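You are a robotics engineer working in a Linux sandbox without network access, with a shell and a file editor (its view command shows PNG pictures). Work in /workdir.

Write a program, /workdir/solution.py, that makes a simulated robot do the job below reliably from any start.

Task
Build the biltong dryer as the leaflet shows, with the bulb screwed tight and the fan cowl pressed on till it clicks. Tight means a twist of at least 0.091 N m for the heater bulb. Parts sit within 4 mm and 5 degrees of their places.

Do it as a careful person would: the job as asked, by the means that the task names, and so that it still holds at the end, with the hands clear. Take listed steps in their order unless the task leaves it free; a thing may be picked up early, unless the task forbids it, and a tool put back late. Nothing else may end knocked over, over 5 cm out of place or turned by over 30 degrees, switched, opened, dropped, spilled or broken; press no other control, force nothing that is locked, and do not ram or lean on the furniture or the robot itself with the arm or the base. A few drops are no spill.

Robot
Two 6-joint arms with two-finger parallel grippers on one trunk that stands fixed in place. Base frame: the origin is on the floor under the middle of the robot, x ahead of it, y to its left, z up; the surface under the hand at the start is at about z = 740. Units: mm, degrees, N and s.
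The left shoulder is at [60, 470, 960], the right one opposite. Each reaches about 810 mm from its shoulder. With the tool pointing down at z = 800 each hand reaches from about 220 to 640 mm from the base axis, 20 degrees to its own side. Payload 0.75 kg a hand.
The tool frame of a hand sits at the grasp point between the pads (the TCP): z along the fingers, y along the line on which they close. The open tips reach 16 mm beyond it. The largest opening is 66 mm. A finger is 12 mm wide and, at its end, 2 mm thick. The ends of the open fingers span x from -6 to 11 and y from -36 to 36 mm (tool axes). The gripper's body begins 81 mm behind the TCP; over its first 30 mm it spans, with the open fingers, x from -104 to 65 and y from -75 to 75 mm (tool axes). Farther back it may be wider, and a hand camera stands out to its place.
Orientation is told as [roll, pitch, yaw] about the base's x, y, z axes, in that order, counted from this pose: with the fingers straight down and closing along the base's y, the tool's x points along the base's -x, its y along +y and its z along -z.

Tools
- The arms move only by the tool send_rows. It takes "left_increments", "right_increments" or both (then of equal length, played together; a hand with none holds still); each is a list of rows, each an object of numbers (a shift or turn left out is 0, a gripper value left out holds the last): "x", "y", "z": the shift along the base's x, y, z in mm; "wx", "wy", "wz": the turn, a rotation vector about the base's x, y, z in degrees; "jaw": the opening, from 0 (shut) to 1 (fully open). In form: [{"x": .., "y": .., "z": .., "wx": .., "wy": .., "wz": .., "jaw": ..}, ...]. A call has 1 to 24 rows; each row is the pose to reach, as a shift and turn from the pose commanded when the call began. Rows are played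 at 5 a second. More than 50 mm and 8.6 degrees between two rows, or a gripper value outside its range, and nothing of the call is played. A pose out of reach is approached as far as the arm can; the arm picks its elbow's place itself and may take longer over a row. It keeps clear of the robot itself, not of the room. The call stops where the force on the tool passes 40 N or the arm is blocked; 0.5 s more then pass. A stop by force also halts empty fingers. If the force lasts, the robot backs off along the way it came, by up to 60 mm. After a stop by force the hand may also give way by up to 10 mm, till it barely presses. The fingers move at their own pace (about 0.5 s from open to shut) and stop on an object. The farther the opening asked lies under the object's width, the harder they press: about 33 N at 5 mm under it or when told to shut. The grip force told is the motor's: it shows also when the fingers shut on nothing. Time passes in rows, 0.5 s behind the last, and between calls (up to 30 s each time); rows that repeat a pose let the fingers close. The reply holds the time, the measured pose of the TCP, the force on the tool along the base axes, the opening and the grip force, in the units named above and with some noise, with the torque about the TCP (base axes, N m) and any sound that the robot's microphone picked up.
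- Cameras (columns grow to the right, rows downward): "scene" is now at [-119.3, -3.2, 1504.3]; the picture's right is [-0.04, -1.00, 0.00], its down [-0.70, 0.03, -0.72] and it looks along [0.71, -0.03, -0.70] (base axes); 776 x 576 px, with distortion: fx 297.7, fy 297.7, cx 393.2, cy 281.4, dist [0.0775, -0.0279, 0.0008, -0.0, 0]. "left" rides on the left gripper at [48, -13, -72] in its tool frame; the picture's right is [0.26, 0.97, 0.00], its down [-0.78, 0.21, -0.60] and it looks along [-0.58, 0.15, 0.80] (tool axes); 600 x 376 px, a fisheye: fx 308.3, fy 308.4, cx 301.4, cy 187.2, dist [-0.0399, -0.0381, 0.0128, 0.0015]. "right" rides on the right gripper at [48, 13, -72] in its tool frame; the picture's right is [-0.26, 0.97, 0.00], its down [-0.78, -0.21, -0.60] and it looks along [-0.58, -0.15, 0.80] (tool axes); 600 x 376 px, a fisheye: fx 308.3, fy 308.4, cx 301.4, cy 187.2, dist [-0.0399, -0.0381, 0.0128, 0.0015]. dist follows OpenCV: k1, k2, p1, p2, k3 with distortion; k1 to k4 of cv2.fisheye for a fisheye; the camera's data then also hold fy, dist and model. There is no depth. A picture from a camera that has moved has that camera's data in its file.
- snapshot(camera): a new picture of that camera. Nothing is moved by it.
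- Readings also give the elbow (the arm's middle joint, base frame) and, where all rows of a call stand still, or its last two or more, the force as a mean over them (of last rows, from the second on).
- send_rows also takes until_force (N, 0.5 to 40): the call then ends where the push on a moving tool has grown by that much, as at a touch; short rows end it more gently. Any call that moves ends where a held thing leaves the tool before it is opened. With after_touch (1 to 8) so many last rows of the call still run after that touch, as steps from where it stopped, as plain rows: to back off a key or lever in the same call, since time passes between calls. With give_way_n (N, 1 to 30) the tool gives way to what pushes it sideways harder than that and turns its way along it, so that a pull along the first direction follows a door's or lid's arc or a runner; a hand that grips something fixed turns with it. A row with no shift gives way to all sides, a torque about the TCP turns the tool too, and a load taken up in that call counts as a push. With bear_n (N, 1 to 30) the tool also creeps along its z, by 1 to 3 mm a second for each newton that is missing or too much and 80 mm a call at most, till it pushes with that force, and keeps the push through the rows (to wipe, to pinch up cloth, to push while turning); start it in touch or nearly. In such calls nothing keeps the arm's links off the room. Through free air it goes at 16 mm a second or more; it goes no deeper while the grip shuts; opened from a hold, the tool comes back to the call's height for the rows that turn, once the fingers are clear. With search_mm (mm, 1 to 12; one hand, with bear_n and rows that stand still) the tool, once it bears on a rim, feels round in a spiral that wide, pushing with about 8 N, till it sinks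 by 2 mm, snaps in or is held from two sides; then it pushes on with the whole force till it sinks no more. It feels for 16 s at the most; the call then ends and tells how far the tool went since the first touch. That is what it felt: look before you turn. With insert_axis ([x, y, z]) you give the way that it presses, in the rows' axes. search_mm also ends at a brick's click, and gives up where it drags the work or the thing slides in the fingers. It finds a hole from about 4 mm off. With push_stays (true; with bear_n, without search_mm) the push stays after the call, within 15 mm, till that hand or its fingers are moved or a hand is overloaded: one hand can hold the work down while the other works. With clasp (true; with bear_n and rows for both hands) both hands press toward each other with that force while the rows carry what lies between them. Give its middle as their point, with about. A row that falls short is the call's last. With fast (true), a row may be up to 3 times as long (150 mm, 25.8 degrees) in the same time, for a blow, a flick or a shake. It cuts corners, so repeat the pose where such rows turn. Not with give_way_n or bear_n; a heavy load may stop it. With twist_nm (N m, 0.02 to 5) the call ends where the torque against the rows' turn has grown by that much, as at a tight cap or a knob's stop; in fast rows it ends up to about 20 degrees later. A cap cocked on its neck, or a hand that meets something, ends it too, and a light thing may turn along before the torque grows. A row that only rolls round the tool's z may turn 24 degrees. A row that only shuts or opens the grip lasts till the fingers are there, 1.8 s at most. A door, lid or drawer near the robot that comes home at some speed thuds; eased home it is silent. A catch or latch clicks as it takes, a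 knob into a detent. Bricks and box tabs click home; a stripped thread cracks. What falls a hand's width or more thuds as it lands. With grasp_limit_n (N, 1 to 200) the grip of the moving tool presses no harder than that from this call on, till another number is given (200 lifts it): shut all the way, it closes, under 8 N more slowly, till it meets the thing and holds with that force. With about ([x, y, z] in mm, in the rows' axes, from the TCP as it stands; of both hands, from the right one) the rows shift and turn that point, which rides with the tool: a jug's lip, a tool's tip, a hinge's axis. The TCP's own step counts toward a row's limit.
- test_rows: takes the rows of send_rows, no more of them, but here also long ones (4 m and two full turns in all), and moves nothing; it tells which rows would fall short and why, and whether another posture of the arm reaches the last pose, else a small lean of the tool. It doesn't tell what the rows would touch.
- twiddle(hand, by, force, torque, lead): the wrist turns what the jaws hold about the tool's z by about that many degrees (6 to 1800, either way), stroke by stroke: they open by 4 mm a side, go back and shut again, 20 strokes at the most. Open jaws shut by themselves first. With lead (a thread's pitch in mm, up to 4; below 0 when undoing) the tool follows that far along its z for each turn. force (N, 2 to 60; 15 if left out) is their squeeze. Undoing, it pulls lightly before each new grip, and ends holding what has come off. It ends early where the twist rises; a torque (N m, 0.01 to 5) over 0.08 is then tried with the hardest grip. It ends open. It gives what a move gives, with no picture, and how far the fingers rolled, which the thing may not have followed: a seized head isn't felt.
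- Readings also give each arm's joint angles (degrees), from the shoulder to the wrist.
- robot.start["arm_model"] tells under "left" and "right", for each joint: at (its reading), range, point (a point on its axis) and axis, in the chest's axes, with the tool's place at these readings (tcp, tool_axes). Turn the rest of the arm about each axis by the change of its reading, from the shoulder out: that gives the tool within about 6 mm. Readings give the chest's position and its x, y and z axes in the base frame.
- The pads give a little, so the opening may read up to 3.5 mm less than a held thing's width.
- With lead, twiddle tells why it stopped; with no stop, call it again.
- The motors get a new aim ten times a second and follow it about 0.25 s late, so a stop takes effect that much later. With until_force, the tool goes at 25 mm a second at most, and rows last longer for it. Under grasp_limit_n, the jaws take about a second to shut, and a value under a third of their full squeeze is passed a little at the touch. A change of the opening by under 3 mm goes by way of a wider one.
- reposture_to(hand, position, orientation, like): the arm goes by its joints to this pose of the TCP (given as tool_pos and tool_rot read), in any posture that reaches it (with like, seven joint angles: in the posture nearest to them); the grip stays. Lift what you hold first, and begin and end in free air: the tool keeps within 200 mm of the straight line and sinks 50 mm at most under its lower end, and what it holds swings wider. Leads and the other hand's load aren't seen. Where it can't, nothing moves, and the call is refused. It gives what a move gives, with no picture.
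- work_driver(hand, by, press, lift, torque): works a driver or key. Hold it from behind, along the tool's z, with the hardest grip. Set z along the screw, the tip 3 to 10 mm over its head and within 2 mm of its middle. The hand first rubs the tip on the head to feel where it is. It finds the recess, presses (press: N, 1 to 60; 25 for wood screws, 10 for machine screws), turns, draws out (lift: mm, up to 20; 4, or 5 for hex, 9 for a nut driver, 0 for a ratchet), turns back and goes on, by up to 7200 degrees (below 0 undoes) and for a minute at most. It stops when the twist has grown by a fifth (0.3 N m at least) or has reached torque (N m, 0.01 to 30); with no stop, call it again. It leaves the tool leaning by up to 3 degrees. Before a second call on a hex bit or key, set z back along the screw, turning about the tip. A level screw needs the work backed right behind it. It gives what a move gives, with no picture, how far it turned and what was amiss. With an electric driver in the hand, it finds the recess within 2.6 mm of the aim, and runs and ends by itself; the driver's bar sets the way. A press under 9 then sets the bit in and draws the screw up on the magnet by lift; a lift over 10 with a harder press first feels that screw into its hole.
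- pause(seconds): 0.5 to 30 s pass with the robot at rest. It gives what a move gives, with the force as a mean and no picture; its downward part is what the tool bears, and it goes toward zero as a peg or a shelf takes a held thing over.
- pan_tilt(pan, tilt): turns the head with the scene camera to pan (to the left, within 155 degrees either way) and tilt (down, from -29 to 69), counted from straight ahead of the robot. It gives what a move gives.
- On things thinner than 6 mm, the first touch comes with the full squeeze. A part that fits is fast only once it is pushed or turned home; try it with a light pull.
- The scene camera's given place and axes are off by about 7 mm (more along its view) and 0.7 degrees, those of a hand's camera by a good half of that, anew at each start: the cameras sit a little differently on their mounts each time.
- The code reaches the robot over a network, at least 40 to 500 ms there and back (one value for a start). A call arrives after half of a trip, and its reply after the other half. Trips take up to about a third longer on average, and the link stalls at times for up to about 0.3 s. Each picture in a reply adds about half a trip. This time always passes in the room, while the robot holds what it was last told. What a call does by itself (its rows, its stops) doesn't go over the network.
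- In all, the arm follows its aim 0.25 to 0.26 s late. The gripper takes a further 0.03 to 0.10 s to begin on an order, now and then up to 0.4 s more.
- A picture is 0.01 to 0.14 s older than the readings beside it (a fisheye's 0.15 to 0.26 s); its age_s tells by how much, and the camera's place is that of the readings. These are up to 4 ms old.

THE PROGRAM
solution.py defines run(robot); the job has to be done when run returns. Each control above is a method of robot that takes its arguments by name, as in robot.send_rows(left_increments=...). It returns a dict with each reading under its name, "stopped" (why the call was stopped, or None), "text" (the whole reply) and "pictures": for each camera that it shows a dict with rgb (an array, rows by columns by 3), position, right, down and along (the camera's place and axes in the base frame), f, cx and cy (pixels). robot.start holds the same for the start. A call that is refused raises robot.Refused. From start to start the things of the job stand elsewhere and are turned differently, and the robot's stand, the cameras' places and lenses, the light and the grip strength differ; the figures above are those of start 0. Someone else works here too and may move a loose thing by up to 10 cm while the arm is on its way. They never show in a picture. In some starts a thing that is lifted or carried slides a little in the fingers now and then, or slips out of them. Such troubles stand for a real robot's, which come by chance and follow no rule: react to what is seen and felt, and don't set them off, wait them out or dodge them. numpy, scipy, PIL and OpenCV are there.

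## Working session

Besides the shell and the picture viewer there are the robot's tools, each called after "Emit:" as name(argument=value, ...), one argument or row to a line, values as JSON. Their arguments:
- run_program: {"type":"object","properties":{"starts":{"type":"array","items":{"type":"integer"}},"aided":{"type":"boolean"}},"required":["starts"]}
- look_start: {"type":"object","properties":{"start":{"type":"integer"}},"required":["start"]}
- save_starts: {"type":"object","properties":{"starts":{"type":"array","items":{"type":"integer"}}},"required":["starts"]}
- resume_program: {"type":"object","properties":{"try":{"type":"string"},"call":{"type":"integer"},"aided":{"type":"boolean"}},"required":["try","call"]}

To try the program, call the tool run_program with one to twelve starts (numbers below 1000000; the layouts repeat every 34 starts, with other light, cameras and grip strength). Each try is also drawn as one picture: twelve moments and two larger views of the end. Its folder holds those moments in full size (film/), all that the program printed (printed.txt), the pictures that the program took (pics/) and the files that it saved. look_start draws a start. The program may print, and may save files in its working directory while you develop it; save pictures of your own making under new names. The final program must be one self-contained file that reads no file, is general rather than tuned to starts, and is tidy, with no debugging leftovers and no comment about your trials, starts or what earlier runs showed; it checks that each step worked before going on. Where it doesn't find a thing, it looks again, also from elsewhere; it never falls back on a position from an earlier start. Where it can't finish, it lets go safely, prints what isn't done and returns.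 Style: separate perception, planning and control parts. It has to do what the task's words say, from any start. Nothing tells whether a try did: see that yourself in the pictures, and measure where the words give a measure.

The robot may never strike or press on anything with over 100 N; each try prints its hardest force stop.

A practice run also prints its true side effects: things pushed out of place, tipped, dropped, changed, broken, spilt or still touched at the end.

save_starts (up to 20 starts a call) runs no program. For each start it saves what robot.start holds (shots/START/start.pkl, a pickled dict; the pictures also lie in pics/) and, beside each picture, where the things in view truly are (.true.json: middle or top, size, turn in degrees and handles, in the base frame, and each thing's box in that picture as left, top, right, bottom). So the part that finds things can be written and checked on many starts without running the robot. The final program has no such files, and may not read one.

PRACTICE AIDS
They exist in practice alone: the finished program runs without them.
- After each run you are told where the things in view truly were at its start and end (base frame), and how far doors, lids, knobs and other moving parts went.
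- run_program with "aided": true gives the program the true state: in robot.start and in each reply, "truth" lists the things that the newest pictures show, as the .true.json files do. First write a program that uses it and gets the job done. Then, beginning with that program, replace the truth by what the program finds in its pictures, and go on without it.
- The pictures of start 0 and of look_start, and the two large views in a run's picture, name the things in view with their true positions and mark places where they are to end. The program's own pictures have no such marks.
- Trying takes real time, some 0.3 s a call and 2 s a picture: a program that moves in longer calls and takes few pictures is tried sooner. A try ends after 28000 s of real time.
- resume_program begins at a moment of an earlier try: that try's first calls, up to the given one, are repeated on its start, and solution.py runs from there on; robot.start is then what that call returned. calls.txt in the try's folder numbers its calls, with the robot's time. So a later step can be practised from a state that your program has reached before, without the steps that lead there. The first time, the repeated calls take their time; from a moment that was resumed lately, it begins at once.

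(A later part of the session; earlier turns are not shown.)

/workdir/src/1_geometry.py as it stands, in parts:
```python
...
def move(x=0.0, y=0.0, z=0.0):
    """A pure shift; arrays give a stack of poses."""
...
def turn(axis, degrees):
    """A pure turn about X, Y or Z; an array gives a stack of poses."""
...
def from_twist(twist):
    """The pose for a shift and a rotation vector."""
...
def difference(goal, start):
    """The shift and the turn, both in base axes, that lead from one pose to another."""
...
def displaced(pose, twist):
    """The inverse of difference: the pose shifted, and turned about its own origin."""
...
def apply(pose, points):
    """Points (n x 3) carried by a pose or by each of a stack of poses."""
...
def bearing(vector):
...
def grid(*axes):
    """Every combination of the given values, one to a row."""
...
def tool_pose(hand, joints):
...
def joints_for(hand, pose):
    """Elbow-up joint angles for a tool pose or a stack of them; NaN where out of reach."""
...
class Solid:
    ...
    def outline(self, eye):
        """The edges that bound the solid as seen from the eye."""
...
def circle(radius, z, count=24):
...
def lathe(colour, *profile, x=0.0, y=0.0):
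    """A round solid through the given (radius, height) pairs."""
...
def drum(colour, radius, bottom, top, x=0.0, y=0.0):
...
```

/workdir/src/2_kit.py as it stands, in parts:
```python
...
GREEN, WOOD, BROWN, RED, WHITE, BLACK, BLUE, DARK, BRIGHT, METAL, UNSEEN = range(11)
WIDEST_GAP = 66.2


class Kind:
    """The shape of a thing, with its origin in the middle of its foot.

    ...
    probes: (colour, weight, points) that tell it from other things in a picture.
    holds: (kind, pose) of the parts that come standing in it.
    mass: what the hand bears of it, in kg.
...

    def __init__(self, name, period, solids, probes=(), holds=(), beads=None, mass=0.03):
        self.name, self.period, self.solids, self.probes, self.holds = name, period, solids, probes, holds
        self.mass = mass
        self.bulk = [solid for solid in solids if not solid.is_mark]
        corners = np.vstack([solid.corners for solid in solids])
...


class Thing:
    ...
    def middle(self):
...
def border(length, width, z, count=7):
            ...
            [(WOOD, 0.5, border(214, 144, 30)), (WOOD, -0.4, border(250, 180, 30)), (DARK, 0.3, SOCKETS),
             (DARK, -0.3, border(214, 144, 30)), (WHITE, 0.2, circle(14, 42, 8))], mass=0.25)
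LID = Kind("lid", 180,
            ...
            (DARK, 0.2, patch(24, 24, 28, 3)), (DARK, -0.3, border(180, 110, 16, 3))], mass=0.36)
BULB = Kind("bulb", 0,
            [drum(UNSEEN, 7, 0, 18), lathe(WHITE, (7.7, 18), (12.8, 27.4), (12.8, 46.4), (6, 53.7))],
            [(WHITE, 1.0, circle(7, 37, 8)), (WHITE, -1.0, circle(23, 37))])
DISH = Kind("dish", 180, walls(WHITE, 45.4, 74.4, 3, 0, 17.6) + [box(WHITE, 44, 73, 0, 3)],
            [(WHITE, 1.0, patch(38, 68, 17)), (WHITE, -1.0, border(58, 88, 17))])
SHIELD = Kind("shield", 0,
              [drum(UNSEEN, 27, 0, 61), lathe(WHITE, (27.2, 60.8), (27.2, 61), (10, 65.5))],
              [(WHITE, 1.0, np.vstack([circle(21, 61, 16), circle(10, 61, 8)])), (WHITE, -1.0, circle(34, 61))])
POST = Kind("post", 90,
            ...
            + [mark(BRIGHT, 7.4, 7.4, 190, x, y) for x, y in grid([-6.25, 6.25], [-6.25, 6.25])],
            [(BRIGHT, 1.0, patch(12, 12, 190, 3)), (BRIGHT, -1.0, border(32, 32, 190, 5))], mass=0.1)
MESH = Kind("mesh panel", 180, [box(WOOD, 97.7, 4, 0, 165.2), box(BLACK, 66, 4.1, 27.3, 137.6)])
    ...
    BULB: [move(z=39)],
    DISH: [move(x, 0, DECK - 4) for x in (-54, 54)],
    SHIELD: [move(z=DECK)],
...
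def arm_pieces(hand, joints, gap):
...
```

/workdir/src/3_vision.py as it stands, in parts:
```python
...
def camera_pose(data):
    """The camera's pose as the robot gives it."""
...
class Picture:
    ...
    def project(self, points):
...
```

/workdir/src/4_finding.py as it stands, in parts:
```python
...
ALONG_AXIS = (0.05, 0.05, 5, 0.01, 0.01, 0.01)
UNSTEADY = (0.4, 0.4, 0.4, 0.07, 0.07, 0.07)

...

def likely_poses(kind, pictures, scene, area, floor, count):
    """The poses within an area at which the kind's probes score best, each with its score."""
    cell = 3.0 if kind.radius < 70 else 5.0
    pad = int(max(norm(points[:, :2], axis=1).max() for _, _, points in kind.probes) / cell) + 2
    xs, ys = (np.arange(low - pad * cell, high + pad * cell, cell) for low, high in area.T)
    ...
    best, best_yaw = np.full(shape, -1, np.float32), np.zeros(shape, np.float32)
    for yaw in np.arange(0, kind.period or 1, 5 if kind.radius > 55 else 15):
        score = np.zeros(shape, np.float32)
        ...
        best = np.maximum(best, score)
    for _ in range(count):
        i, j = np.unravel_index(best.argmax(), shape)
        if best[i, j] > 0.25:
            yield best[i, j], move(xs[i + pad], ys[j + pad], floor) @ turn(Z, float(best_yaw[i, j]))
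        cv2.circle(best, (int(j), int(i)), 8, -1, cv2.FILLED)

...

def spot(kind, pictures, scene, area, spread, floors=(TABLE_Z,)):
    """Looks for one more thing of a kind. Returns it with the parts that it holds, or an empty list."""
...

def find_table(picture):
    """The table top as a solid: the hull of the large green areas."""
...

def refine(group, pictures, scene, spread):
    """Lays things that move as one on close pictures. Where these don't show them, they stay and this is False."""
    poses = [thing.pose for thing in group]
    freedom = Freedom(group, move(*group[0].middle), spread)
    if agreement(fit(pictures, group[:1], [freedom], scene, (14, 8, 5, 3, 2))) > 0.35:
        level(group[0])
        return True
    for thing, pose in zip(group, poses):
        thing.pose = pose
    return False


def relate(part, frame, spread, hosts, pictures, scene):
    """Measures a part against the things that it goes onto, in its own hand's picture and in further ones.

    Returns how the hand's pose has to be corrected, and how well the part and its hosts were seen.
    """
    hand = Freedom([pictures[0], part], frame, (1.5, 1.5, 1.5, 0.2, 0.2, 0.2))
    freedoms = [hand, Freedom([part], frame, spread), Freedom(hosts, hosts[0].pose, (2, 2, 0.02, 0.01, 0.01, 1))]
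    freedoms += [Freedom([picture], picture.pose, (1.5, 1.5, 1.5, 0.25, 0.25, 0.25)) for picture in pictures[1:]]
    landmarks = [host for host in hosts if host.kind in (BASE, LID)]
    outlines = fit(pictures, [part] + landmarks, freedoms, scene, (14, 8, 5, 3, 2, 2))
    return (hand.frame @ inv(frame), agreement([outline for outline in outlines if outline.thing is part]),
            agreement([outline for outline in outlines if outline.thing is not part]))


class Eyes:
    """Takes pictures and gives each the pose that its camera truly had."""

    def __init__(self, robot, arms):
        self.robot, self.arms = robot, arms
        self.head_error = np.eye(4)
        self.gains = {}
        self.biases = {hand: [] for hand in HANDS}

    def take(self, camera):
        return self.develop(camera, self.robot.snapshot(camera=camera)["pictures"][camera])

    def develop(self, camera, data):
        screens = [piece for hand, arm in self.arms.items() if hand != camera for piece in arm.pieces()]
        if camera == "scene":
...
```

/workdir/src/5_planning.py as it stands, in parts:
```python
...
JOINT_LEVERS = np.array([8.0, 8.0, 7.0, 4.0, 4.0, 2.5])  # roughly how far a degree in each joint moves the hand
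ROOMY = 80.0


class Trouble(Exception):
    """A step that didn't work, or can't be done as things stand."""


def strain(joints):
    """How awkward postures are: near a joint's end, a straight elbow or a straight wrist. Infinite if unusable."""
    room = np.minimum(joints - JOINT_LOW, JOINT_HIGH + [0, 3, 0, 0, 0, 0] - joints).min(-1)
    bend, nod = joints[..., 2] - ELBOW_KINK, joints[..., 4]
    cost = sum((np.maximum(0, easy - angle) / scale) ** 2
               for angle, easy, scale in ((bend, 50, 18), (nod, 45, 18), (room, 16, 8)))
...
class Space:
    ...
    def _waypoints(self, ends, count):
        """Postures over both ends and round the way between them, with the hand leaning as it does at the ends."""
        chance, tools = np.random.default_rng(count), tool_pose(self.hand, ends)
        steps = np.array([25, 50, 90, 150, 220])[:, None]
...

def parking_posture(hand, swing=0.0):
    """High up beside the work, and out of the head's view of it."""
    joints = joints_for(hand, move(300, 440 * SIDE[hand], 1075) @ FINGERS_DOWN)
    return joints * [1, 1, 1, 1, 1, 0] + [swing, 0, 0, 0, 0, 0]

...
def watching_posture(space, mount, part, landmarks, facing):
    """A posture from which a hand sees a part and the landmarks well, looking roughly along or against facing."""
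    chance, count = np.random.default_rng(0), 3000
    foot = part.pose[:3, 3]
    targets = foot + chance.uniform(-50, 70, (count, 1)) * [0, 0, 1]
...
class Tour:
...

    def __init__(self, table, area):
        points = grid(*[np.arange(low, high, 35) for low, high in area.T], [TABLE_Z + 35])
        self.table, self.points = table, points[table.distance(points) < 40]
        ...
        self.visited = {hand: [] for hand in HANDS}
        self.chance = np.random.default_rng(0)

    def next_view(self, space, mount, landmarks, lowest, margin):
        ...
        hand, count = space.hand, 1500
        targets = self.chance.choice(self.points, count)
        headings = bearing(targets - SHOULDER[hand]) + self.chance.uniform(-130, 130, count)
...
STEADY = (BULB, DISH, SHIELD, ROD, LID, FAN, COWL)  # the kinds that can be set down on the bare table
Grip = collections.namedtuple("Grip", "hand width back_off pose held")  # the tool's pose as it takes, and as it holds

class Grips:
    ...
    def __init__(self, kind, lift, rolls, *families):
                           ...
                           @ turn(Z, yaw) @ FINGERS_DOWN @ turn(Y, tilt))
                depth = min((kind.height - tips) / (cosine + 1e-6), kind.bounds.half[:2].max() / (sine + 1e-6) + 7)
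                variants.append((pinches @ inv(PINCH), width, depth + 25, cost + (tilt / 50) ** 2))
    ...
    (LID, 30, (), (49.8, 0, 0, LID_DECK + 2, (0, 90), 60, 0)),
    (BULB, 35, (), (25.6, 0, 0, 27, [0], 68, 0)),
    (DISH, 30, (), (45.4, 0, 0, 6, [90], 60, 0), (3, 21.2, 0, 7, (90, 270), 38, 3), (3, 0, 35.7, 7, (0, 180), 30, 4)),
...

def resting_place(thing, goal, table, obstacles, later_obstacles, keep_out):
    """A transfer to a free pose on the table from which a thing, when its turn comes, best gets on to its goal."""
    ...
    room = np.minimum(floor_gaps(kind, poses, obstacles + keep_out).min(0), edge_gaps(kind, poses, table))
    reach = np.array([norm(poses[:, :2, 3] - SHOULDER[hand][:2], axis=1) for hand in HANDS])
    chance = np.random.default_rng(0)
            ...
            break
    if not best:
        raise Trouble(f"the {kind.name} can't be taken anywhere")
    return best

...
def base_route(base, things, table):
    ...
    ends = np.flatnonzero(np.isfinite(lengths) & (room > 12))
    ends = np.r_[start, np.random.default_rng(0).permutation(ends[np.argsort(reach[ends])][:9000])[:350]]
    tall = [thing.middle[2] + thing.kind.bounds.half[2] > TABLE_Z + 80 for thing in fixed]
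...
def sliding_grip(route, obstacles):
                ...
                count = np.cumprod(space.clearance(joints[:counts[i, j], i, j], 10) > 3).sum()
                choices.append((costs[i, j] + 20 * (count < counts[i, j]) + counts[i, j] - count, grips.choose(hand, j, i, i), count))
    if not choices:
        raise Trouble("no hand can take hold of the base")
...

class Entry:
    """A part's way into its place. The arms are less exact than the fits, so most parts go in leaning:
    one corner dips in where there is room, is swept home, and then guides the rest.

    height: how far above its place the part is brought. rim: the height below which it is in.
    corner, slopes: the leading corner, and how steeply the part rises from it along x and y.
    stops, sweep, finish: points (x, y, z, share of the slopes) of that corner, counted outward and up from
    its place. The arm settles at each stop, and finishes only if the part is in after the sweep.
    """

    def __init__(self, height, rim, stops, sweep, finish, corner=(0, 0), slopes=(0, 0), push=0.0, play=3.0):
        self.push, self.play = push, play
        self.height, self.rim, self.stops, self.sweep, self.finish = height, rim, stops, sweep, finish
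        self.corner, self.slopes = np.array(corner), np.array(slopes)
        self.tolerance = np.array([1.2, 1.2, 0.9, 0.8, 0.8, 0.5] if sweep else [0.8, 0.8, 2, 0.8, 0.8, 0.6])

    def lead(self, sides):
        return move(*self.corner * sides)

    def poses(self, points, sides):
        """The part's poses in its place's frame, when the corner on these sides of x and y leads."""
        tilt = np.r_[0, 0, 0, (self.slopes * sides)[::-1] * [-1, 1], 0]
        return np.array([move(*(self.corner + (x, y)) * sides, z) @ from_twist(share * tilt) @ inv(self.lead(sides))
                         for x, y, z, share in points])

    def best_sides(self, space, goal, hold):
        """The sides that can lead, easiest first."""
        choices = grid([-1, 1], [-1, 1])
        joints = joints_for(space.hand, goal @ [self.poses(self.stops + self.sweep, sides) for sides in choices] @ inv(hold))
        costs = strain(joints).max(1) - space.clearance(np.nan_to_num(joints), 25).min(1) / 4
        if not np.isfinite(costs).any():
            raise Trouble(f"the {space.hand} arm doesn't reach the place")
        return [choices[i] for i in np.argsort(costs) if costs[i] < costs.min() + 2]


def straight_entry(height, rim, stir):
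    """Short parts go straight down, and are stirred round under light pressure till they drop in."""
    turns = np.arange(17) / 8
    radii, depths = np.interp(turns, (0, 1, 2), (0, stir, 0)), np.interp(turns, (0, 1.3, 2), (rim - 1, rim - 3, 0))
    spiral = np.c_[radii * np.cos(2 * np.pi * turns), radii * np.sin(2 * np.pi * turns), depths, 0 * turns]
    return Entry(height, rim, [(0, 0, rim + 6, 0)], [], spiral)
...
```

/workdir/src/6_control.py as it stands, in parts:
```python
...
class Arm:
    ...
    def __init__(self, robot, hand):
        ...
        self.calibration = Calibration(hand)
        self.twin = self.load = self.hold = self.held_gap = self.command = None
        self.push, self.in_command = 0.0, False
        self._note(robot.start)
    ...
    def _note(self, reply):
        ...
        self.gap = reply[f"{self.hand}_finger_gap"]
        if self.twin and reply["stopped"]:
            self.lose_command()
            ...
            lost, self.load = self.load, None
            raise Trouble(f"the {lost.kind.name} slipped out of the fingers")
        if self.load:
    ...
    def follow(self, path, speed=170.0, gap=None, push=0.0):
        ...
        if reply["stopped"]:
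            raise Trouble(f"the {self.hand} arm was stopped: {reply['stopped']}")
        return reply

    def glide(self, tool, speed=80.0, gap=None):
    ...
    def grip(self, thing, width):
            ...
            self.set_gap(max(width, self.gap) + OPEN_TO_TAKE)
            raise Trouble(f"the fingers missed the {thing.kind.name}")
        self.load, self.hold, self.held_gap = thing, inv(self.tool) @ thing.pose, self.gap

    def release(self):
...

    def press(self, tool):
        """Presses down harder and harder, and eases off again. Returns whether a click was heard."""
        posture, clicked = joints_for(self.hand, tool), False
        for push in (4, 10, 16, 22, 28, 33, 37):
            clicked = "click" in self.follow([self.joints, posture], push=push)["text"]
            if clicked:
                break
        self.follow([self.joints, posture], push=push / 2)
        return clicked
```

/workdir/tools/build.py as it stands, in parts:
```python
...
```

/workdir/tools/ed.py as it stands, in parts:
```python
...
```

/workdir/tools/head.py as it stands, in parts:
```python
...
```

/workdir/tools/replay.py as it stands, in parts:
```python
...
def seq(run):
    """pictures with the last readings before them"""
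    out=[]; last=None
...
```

```bash
cd /tmp/w; grep -h -i -o -E ".{60}(sound|heard|thud|click).{60}" /workdir/runs/*/log.txt /workdir/runs/*/printed.txt | head -5; cat > t5.py <<'E'
import os; os.environ['STDOUT']='1'
exec(open('/workdir/tools/head.py').read()); exec(open('/workdir/tools/replay.py').read())
r=Replay('035_start23'); shop=Workshop(r); shop.wake(); shop.survey()
b=shop.all(BULB)[0]; print(desc(b)); ims=[]
for p in PICS:
    u=p.project(b.middle)
    if p.contains(u):
        im=cv2.getRectSubPix(p.rgb[...,::-1].copy(),(80,80),tuple(map(float,u))); ims.append(cv2.resize(im[::-1,::-1] if p.fisheye else im,None,fx=4,fy=4,interpolation=cv2.INTER_CUBIC))
save((shop.things,list(PICS)),'s23.pkl')
r=Replay('036_start28'); shop=Workshop(r); shop.wake(); del PICS[:]; shop.survey(); save((shop.things,list(PICS)),'s28.pkl')
montage(ims,5,'b.png')
a=cv2.imread('b.png'); o=draw(PICS[0],[],shop.things[1:],2)[200:800]; o=cv2.resize(o,(a.shape[1],int(o.shape[0]*a.shape[1]/o.shape[1])))
cv2.imwrite('a.png',np.vstack([a,o]))
E
python t5.py
```

```text
bulb [ 517.  -187.7  748.3] yaw -8.4 lean 16.0 [0.42 0.79]
```

View /tmp/w/a.png

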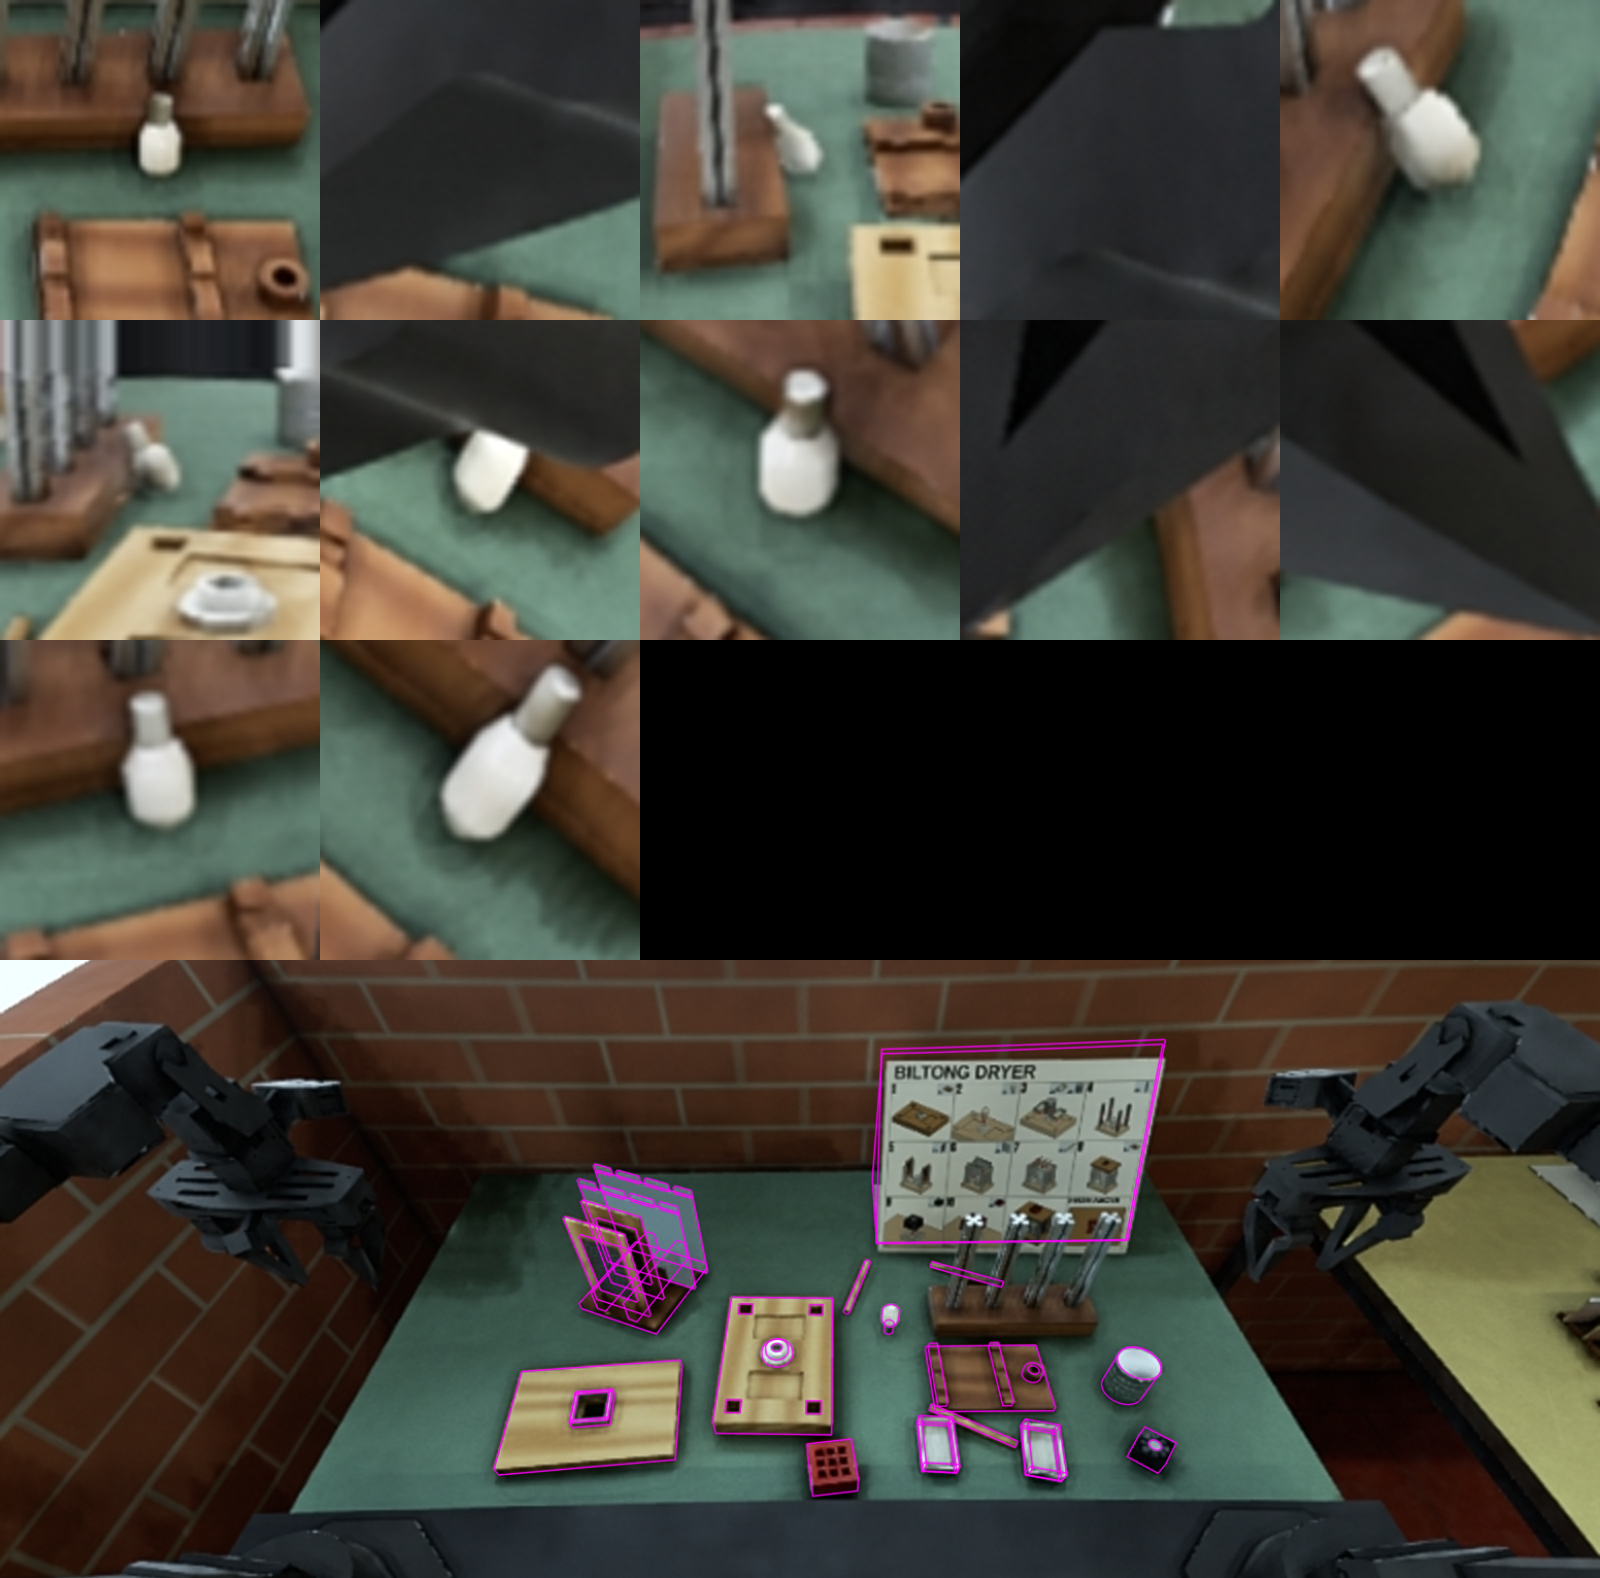

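```bash
cd /tmp/w; cp -r /workdir/src /tmp/w/src_036; cat > t6.py <<'E'
import os; os.environ['STDOUT']='1'
exec(open('/workdir/tools/head.py').read()); exec(open('/workdir/tools/replay.py').read())
import glob
_fit=fit
def fit(p,t,f,s,r):
    p0=t[0].pose; o=_fit(p,t,f,s,r)
    if t[0].kind in (STAND,) and not out: out.append('%.2f own %.2f posts %.2f'%(agreement(o),agreement(o[:1]),agreement(o[1:])))
    return o
runs=['036_start%d'%i for i in range(25,34)]+['035_start%d'%i for i in range(16,25)]
for run in runs:
    R=seq(run); d=R[0][1]; p=Picture(d,camera_pose(d),[x for h in HANDS for x in arm_pieces(h,parking_posture(h),66)]); p.balance(None); out=[]
    g=list(likely_poses(STAND,[p],[PLATFORM],WORK_AREA,TABLE_Z,4)); f=spot(STAND,[p],[PLATFORM],WORK_AREA,ON_TABLE)
    print(run,[(round(float(s),2),q[:2,3].round().tolist()) for s,q in g[:2]],out,bool(f))
E
python t6.py
```

```text
036_start25 [(0.63, [475.0, -140.0]), (0.45, [480.0, -70.0])] ['0.74 own 0.95 posts 0.62'] True
036_start26 [(0.78, [515.0, -225.0]), (0.46, [525.0, -165.0])] ['0.61 own 0.90 posts 0.48'] True
036_start27 [(0.68, [540.0, -175.0]), (0.5, [535.0, -120.0])] ['0.62 own 0.79 posts 0.54'] True
036_start28 [(0.59, [550.0, -315.0]), (0.45, [545.0, -260.0])] ['0.59 own 0.78 posts 0.52'] True
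036_start29 [(0.62, [545.0, -140.0]), (0.45, [540.0, -180.0])] ['0.76 own 0.92 posts 0.66'] True
036_start30 [(0.57, [525.0, -145.0]), (0.45, [520.0, -85.0])] ['0.62 own 0.81 posts 0.53'] True
036_start31 [(0.71, [565.0, -160.0]), (0.42, [575.0, -100.0])] ['0.74 own 0.92 posts 0.64'] True
036_start32 [(0.69, [555.0, -135.0]), (0.46, [545.0, -180.0])] ['0.65 own 0.93 posts 0.52'] True
036_start33 [(0.78, [525.0, -150.0]), (0.52, [530.0, -215.0])] ['0.57 own 0.76 posts 0.48'] True
035_start16 [(0.61, [555.0, -110.0]), (0.45, [550.0, -45.0])] ['0.61 own 0.73 posts 0.54'] True
035_start17 [(0.63, [570.0, -145.0]), (0.45, [570.0, -205.0])] ['0.64 own 0.71 posts 0.59'] True
035_start18 [(0.63, [585.0, -135.0]), (0.44, [590.0, -75.0])] ['0.62 own 0.93 posts 0.46'] True
035_start19 [(0.64, [570.0, -105.0]), (0.42, [575.0, -40.0])] ['0.61 own 0.81 posts 0.51'] True
035_start20 [(0.67, [550.0, -200.0]), (0.49, [550.0, -150.0])] ['0.61 own 0.83 posts 0.50'] True
035_start21 [(0.76, [540.0, -140.0]), (0.47, [540.0, -195.0])] ['0.66 own 0.91 posts 0.53'] True
035_start22 [(0.75, [540.0, -175.0]), (0.47, [540.0, -240.0])] ['0.64 own 0.89 posts 0.53'] True
035_start23 [(0.6, [575.0, -175.0]), (0.42, [585.0, -115.0])] ['0.65 own 0.84 posts 0.56'] True
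035_start24 [(0.77, [530.0, -120.0]), (0.58, [525.0, -60.0])] ['0.62 own 0.82 posts 0.52'] True
```

```bash
cd /tmp/w; grep -h -i -o -E ".{0,40}(sound|heard|thud|click).{0,80}" /workdir/runs/*/log.txt /workdir/runs/*/printed.txt | head -5; cat /workdir/tools/dry.py; cat /workdir/tools/svcheck.py
```

```text
67.7] F [-3.4, -3.6, -0.4] gap 64.7   ['heard: thud']
92.1] F [-1.6, 2.4, -12.6] gap 45.2   ['heard: thud, thud']
# kinematic dry run from survey checkpoints: python tools/dry.py [-v] [-sSEED] starts...
import os,sys,glob,time; os.environ['STDOUT']='1'
exec(open('/workdir/tools/head.py').read())
V='-v' in sys.argv; SEED=([int(a[2:]) for a in sys.argv if a.startswith('-s')]+[0])[0]; rng=np.random.default_rng(SEED)
Arm.push=0.0; Arm.in_command=True
class R:
    n=0
    class Refused(Exception): pass
    def __getattr__(s,n): return lambda **k: dict(stopped=None,text='click')
def put(a,j,noise=0):
    a.reading=j-a.calibration.offsets+rng.normal(0,noise,6)
    if a.load: a.load.pose=a.tool@a.hold
def follow(a,path,speed=170,gap=None,push=0.0):
    assert np.isfinite(path[-1]).all(); put(a,path[-1],.15); a.push=push
    if gap is not None: a.gap=gap
Arm.follow=follow
Arm.settle=lambda a,goal,offset=np.eye(4),tolerance=None: put(a,joints_for(a.hand,goal@inv(offset)),.05)
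def sg(a,g): a.gap=min(g,WIDEST_GAP)
Arm.set_gap=sg
def grip(a,t,w): a.gap=w-1; a.load,a.hold,a.held_gap=t,inv(a.tool)@t.pose,a.gap
Arm.grip=grip; Arm.play=lambda a,*x,**k: dict(stopped='twist_nm' in k,text='click')
Arm.press=lambda *a,**k: True
Eyes.take=lambda s,c: None
refine=lambda *a,**k: True; fit=lambda *a,**k: []; relate=lambda *a,**k:(np.eye(4),1,1)
Builder.bulb_height=lambda s,a,b: 31
Builder.check=lambda s,arm,part,place: setattr(part,'pose',s.base.pose@place)
EV=[]
for e in ENTRIES.values(): e.play=12
_b=Workshop.bring
def bring(s,t,tr):
    EV.append('%s%s%.0f'%(t.kind.name.split()[-1][:4] if t.kind is not MESH else 'mesh',tr.grip.hand[0].upper() if tr.goal[2,3]>742 else '>',tr.cost))
    if V: print(EV[-1],desc(t),'tilt %d'%lean(tr.grip.pose),tr.goal[:3,3].round())
    return _b(s,t,tr)
Workshop.bring=bring
def _t(self,*a): EV.append('!(%s)'%a[0]); Exception.__init__(self,*a)
Trouble.__init__=_t
def survey_ck(n):
    fs=[f for f in glob.glob('/workdir/runs/*_start*/ck*.pkl') if int(f.split('start')[1].split('/')[0])%34==n and int(f.split('ck')[-1][:-4])<58]
    return sorted(fs,key=lambda f:(f.split('_start')[0],-int(f.split('ck')[-1][:-4])))[-1]
def load(n):
    o=restore(survey_ck(n) if isinstance(n,int) else n,R()); b=o if isinstance(o,Builder) else Builder(o)
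    for a,t in itertools.permutations(b.shop.arms.values()): a.twin=t
    for t in b.shop.things: level(t)
    return b
if __name__=='__main__':
  for n in [a for a in sys.argv[1:] if a[0]!='-']:
    EV.clear(); t=time.time(); b=load(int(n) if n.isdigit() else n)
    try:
        if n.isdigit(): b.set_base(); EV.append('@%d,%d,%d'%(*b.base.pose[:2,3],bearing(b.base.pose[:3,0])))
        b.build()
    except Exception as e:
        EV.append('FAILED')
        if V or not isinstance(e,Trouble): traceback.print_exc()
    print(n,'%.0fs'%(time.time()-t),' '.join(EV),flush=True)
exec(open('/workdir/tools/head.py').read()); import glob
for d in sys.argv[1:]:
    ck=sorted(glob.glob(d+'/ck*.pkl'),key=lambda s:int(s.split('ck')[-1][:-4]))[0]; shop=restore('/workdir/'+ck)
    s=''
    for k in dict.fromkeys(LARGE_KINDS+SMALL_KINDS):
        ts=shop.all(k); n=(LARGE_KINDS+SMALL_KINDS).count(k)
        if len(ts)<n: s+=' MISSING '+k.name
        for t in ts:
            if t.note[0]*t.note[1]<.42 or lean(t.pose)>5 and k is not ROD: s+=' | '+desc(t)
    print(d[5:],s)
```

```bash
cd /workdir; cat > /tmp/w/e1.py <<'E'
exec(open('/workdir/tools/ed.py').read())
# ---- kit
sub(2,'''WIDEST_GAP = 66.2
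''','''WIDEST_GAP = 66.2
Look = collections.namedtuple("Look", "attitude period probes")
''')
sub(2,'''    holds: (kind, pose) of''','''    fallen: further attitudes in which it can lie, each with its own period and probes.
    holds: (kind, pose) of''')
sub(2,'''probes=(), holds=(), beads=None, mass=0.03):
        self.name, self.period, self.solids, self.probes, self.holds = name, period, solids, probes, holds
        self.mass = mass
''','''probes=(), holds=(), fallen=(), beads=None, mass=0.03):
        self.name, self.period, self.solids, self.holds, self.mass = name, period, solids, holds, mass
        self.looks = [Look(np.eye(4), period, probes), *fallen] if probes else []
''')
sub(2,"circle(14, 42, 8))], mass=0.25)","circle(14, 42, 8))], mass=0)")
between(2,'BULB = Kind("bulb"','DISH = Kind','''BULB = Kind("bulb", 0,
            [drum(METAL, 6.8, 0, 18), lathe(WHITE, (7.7, 18), (12.8, 27.4), (12.8, 46.4), (6, 53.7))],
            [(WHITE, 1.0, circle(7, 37, 8)), (WHITE, -1.0, circle(23, 37))],
            fallen=[Look(move(z=z) @ turn(Y, tilt) @ move(z=-37), 360,
                         [(WHITE, 0.75, circle(7, z, 8)), (WHITE, 0.25, grid([-x], [-2, 2], [top])),
                          (WHITE, -1.0, np.roll(circle(23, z), 8, 0)[:17])])
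                    for tilt, z, x, top in ((85, 13, 26, 13), (130, 17, 20, 34))])
''')
sub(2,'''border(32, 32, 190, 5))], mass=0.1)''','''border(32, 32, 190, 5))], mass=0.1,
            fallen=[Look(move(z=10) @ turn(Y, 90) @ move(z=-95), 180,
                         [(BRIGHT, weight, grid(np.linspace(-88, 88, 12), [-y, y], [20]))
                          for weight, y in ((1.0, 6), (-1.0, 22))])])''')
between(2,'    DISH: [move(x, 0, DECK - 4)','}\n\nSTAND','''    DISH: [move(x, 0, DECK - 3) for x in (-54, 54)],
    SHIELD: [move(z=DECK + 1)],
    POST: [move(x, y, z - 24) for x, y, z in SOCKETS],
    MESH: [turn(Z, yaw) @ move(0, 90, DECK) for yaw in (90, 270)],
    PANE: [turn(Z, yaw) @ move(0, 55, DECK) for yaw in (180, 0)],
    ROD: [move(x, 0, DECK + NOTCH_FLOOR) @ turn(Z, 90) for x in (-50, 0, 50)],
    LID: [move(z=DECK + 158)],
    FAN: [move(z=DECK + 158 + LID_DECK)],
    COWL: [move(z=DECK + 158 + LID_DECK)],
''')
# ---- finding
sub(4,'''UNSTEADY =''','''ROCKING = (0.3, 0.3, 0.02, 2, 2, 1.5)
UNSTEADY =''')
sub(4,'''def likely_poses(kind, pictures, scene, area, floor, count):
    """The poses within an area at which the kind's probes score best, each with its score."""''','''def likely_poses(kind, look, pictures, scene, area, floor):
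    """The poses within an area at which a look's probes score best, each with its score."""''')
sub(4,'in kind.probes','in look.probes',0)
sub(4,'np.arange(0, kind.period or 1, 5 if','np.arange(0, look.period or 1, 5 if')
sub(4,'''    for _ in range(count):
        i, j''','''    for _ in range(4):
        i, j''')
sub(4,'float(best_yaw[i, j]))','float(best_yaw[i, j])) @ look.attitude')
between(4,'def spot(kind','def find_table','''def new_group(kind):
    """A thing that is yet to be found, with the parts that come standing in it."""
    return [Thing(kind, np.eye(4))] + [Thing(held, place) for held, place in kind.holds]


def put_at(group, pose):
    """Moves things as one, so that the first of them has the pose."""
    change = pose @ inv(group[0].pose)
    for thing in group:
        thing.pose = change @ thing.pose


def nearest_alike(kind, pose, reference):
    """Of the poses in which a thing looks the same, the one that is turned least from the reference."""
    return min(pose @ turn(Z, np.arange(0, 360, kind.period or 3)), key=lambda other: norm(other - reference))


def spot(group, pictures, scene, area, spread, floors=(0,), guesses=()):
    """Looks for things that move as one and that the scene lacks. Where they aren't seen, they stay and this is False."""
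    thing, best, found = group[0], 0.22, None
    before = thing.pose
    candidates = [(0.7, pose) for pose in guesses]
    for look, floor in itertools.product(thing.kind.looks, floors):
        candidates += likely_poses(thing.kind, look, pictures, scene, area, TABLE_Z + floor)
    for score, pose in sorted(candidates, key=lambda candidate: -candidate[0]):
        if score < best:
            break
        put_at(group, nearest_alike(thing.kind, pose, before))
        blur = 8 * max(picture.focal[0] / norm(thing.middle - picture.eye) for picture in pictures)
        freedom = Freedom(group, move(*thing.middle), spread)
        quality = agreement(fit(pictures, group, [freedom], scene + group, (2 + blur, 2 + blur / 2, 2)))
        if quality > 0.45 and score * quality > best:
            best, found = score * quality, thing.pose
            thing.note = (score, quality)
    put_at(group, before if found is None else found)
    level(thing)
    return found is not None


''')
between(4,'def refine(group','class Eyes','''def refine(group, pictures, scene, spread):
    """Lays things that move as one on close pictures. Where these don't show them, they stay and this is False."""
    before = group[0].pose
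    freedom = Freedom(group, move(*group[0].middle), spread)
    shown = agreement(fit(pictures, group[:1], [freedom], scene, (14, 8, 5, 3, 2))) > 0.35
    if not shown:
        put_at(group, before)
    level(group[0])
    return shown


def landmarks_for(kind, dryer):
    """The parts of the dryer by which a kind's place is best told."""
    kinds = (LID,) if kind in (FAN, COWL) else (BASE, POST, MESH) if kind in (MESH, PANE, ROD, LID) else (BASE,)
    return [part for part in dryer if part.kind in kinds]


def relate(part, frame, spread, dryer, pictures, scene):
    """Measures a part against the dryer, in its own hand's picture and in further ones.

    Returns how the hand's pose has to be corrected, and how well the part and the dryer were seen.
    """
    corrected = frame
    for _ in range(4):
        hand, own = Freedom([pictures[0], part], corrected, (1.5, 1.5, 1.5, 0.2, 0.2, 0.2)), Freedom([part], corrected, spread)
        freedoms = [hand, own, Freedom(dryer, dryer[0].pose, (2, 2, 0.02, 0.01, 0.01, 1))]
        freedoms += [Freedom([picture], picture.pose, (1.5, 1.5, 1.5, 0.25, 0.25, 0.25)) for picture in pictures[1:]]
        outlines = fit(pictures, [part] + landmarks_for(part.kind, dryer), freedoms, scene, (14, 8, 5, 3, 2, 2))
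        corrected = hand.frame
        if norm(own.used) < 4:
            break
    return (corrected @ inv(frame), agreement([outline for outline in outlines if outline.thing is part]),
            agreement([outline for outline in outlines if outline.thing is not part]))


def post_tops(posts, pictures, scene):
    """Where the tops of posts are as they lean in their sockets, and how well each post was seen."""
    upright = [post.pose for post in posts]
    freedoms = [Freedom([post], post.pose @ move(z=8), ROCKING) for post in posts]
    outlines = fit(pictures, posts, freedoms, scene, (12, 8, 5, 3, 2, 2))
    tops = np.array([(post.pose @ move(z=POST.height))[:3, 3] for post in posts])
    qualities = [agreement([outline for outline in outlines if outline.thing is post]) for post in posts]
    for post, pose in zip(posts, upright):
        post.pose = pose
    return tops, qualities


def sits_at(part, goal):
    """Whether a part, as measured, is in a place. A bulb or a cowl that is only set on may lean and stand higher."""
    offset = inv(goal) @ nearest_alike(part.kind, part.pose, goal)
    corners = part.kind.bounds.corners
    shifts = apply(offset, corners) - corners
    aside, up = (5, 10) if part.kind in (BULB, COWL) else (3.5, 3.2 if part.kind is DISH else 4.5)
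    return norm(shifts.mean(0)[:2]) < aside and np.abs(shifts[:, 2]).max() < up and abs(bearing(offset[:3, 0])) < 6


''')
# ---- planning
between(5,'class Trouble','def strain','''class Trouble(Exception):
    """A step that didn't work or can't be done as things stand, with the thing whose pose is now in doubt."""

    def __init__(self, message, thing=None):
        super().__init__(message)
        self.thing = thing


''')
sub(5,'ROOMY = 80.0\n','ROOMY = 80.0\nCHANCE = np.random.default_rng(0)\n')
sub(5,'chance, tools = np.random.default_rng(count), tool_pose(self.hand, ends)','tools = tool_pose(self.hand, ends)')
sub(5,'''    chance, count = np.random.default_rng(0), 3000
    foot = part.pose[:3, 3]''','''    foot, count = part.pose[:3, 3], 3000''')
sub(5,'        self.chance = np.random.default_rng(0)\n','')
sub(5,'    chance = np.random.default_rng(0)\n','')
sub(5,'np.random.default_rng(0).permutation','CHANCE.permutation')
sub(5,'self.chance.','CHANCE.',0); sub(5,'chance.','CHANCE.',0)
sub(5,'''def __init__(self, table, area):
        points = grid(*[np.arange(low, high, 35) for low, high in area.T], [TABLE_Z + 35])''','''def __init__(self, table, area, height=TABLE_Z + 35):
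        points = grid(*[np.arange(low, high, 35) for low, high in area.T], [height])''')
sub(5,'(kind.height - tips) / (cosine + 1e-6)','(kind.height - tips) / (abs(cosine) + 1e-6)')
sub(5,'(BULB, 35, (), (25.6, 0, 0, 27, [0], 68, 0)),','(BULB, 35, (), (25.6, 0, 0, 27, [0], 68, 0), (25.6, 0, 0, 33, [0], 120, 3)),')
between(5,'def resting_place(','    reach = np.array([norm(poses','''def resting_place(thing, goal, table, obstacles, later_obstacles, keep_out, attitude):
    """A transfer to a free pose on the table from which a thing best gets on to its goal later; None if there is none."""
    kind, grips = thing.kind, GRIPS[thing.kind]
    x, y, yaw = grid(*[np.arange(low, high, 20) for low, high in WORK_AREA.T], np.arange(0, kind.period or 360, 15)).T
    poses = move(x, y, TABLE_Z) @ turn(Z, yaw)
    room = np.minimum(floor_gaps(kind, poses, obstacles + keep_out).min(0), edge_gaps(kind, poses, table))
    poses, room = poses @ attitude, room - norm(attitude[:2, 3])
''')
sub(5,'''    if not best:
        raise Trouble(f"the {kind.name} can't be taken anywhere")
''','')
sub(5,'''                choices.append((costs[i, j] + 20 * (count < counts[i, j]) + counts[i, j] - count, grips.choose(hand, j, i, i), count))
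''','''                cost = costs[i, j] + 20 * (count < counts[i, j]) + counts[i, j] - count
                choices += [(cost, grips.choose(hand, j, i, i), count)] if count > 1 else []
''')
between(5,'class Entry:',None,'''class Entry:
    """A part's way into its place. The arms are less exact than the fits, so most parts go in askew:
    one corner dips in where there is room, is swept home, and then guides the rest.

    height: how far above its place the part is brought. rim: the height below which it is in.
    stops, sweep, finish: points (x, y, z, share of the skew) of the leading corner, counted outward and up from
    its place. The arm settles at each stop, and finishes only if the part is in after the sweep.
    corner, skew: the leading corner; how steeply the part rises from it along x and y, and how far it is swung out.
    push, play: the force with which the sweep bears down, and how near its place that has to leave the corner.
    """

    def __init__(self, height, rim, stops, sweep, finish, corner=(0, 0), skew=(0, 0, 0), push=0.0, play=3.0):
        self.height, self.rim, self.stops, self.sweep, self.finish = height, rim, stops, sweep, finish
        self.corner, self.skew, self.push, self.play = np.array(corner), np.array(skew), push, play
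        self.tolerance = np.array([1.2, 1.2, 4 if skew[2] else 0.9, 0.8, 0.8, 0.5] if sweep else [0.8, 0.8, 2, 0.8, 0.8, 0.6])

    def lead(self, sides):
        return move(*self.corner * sides)

    def poses(self, points, sides):
        """The part's poses in its place's frame, when the corner on these sides of x and y leads."""
        skew = np.r_[0, 0, 0, self.skew[[1, 0, 2]] * [-sides[1], sides[0], -sides.prod()]]
        return np.array([move(*(self.corner + (x, y)) * sides, z) @ from_twist(share * skew) @ inv(self.lead(sides))
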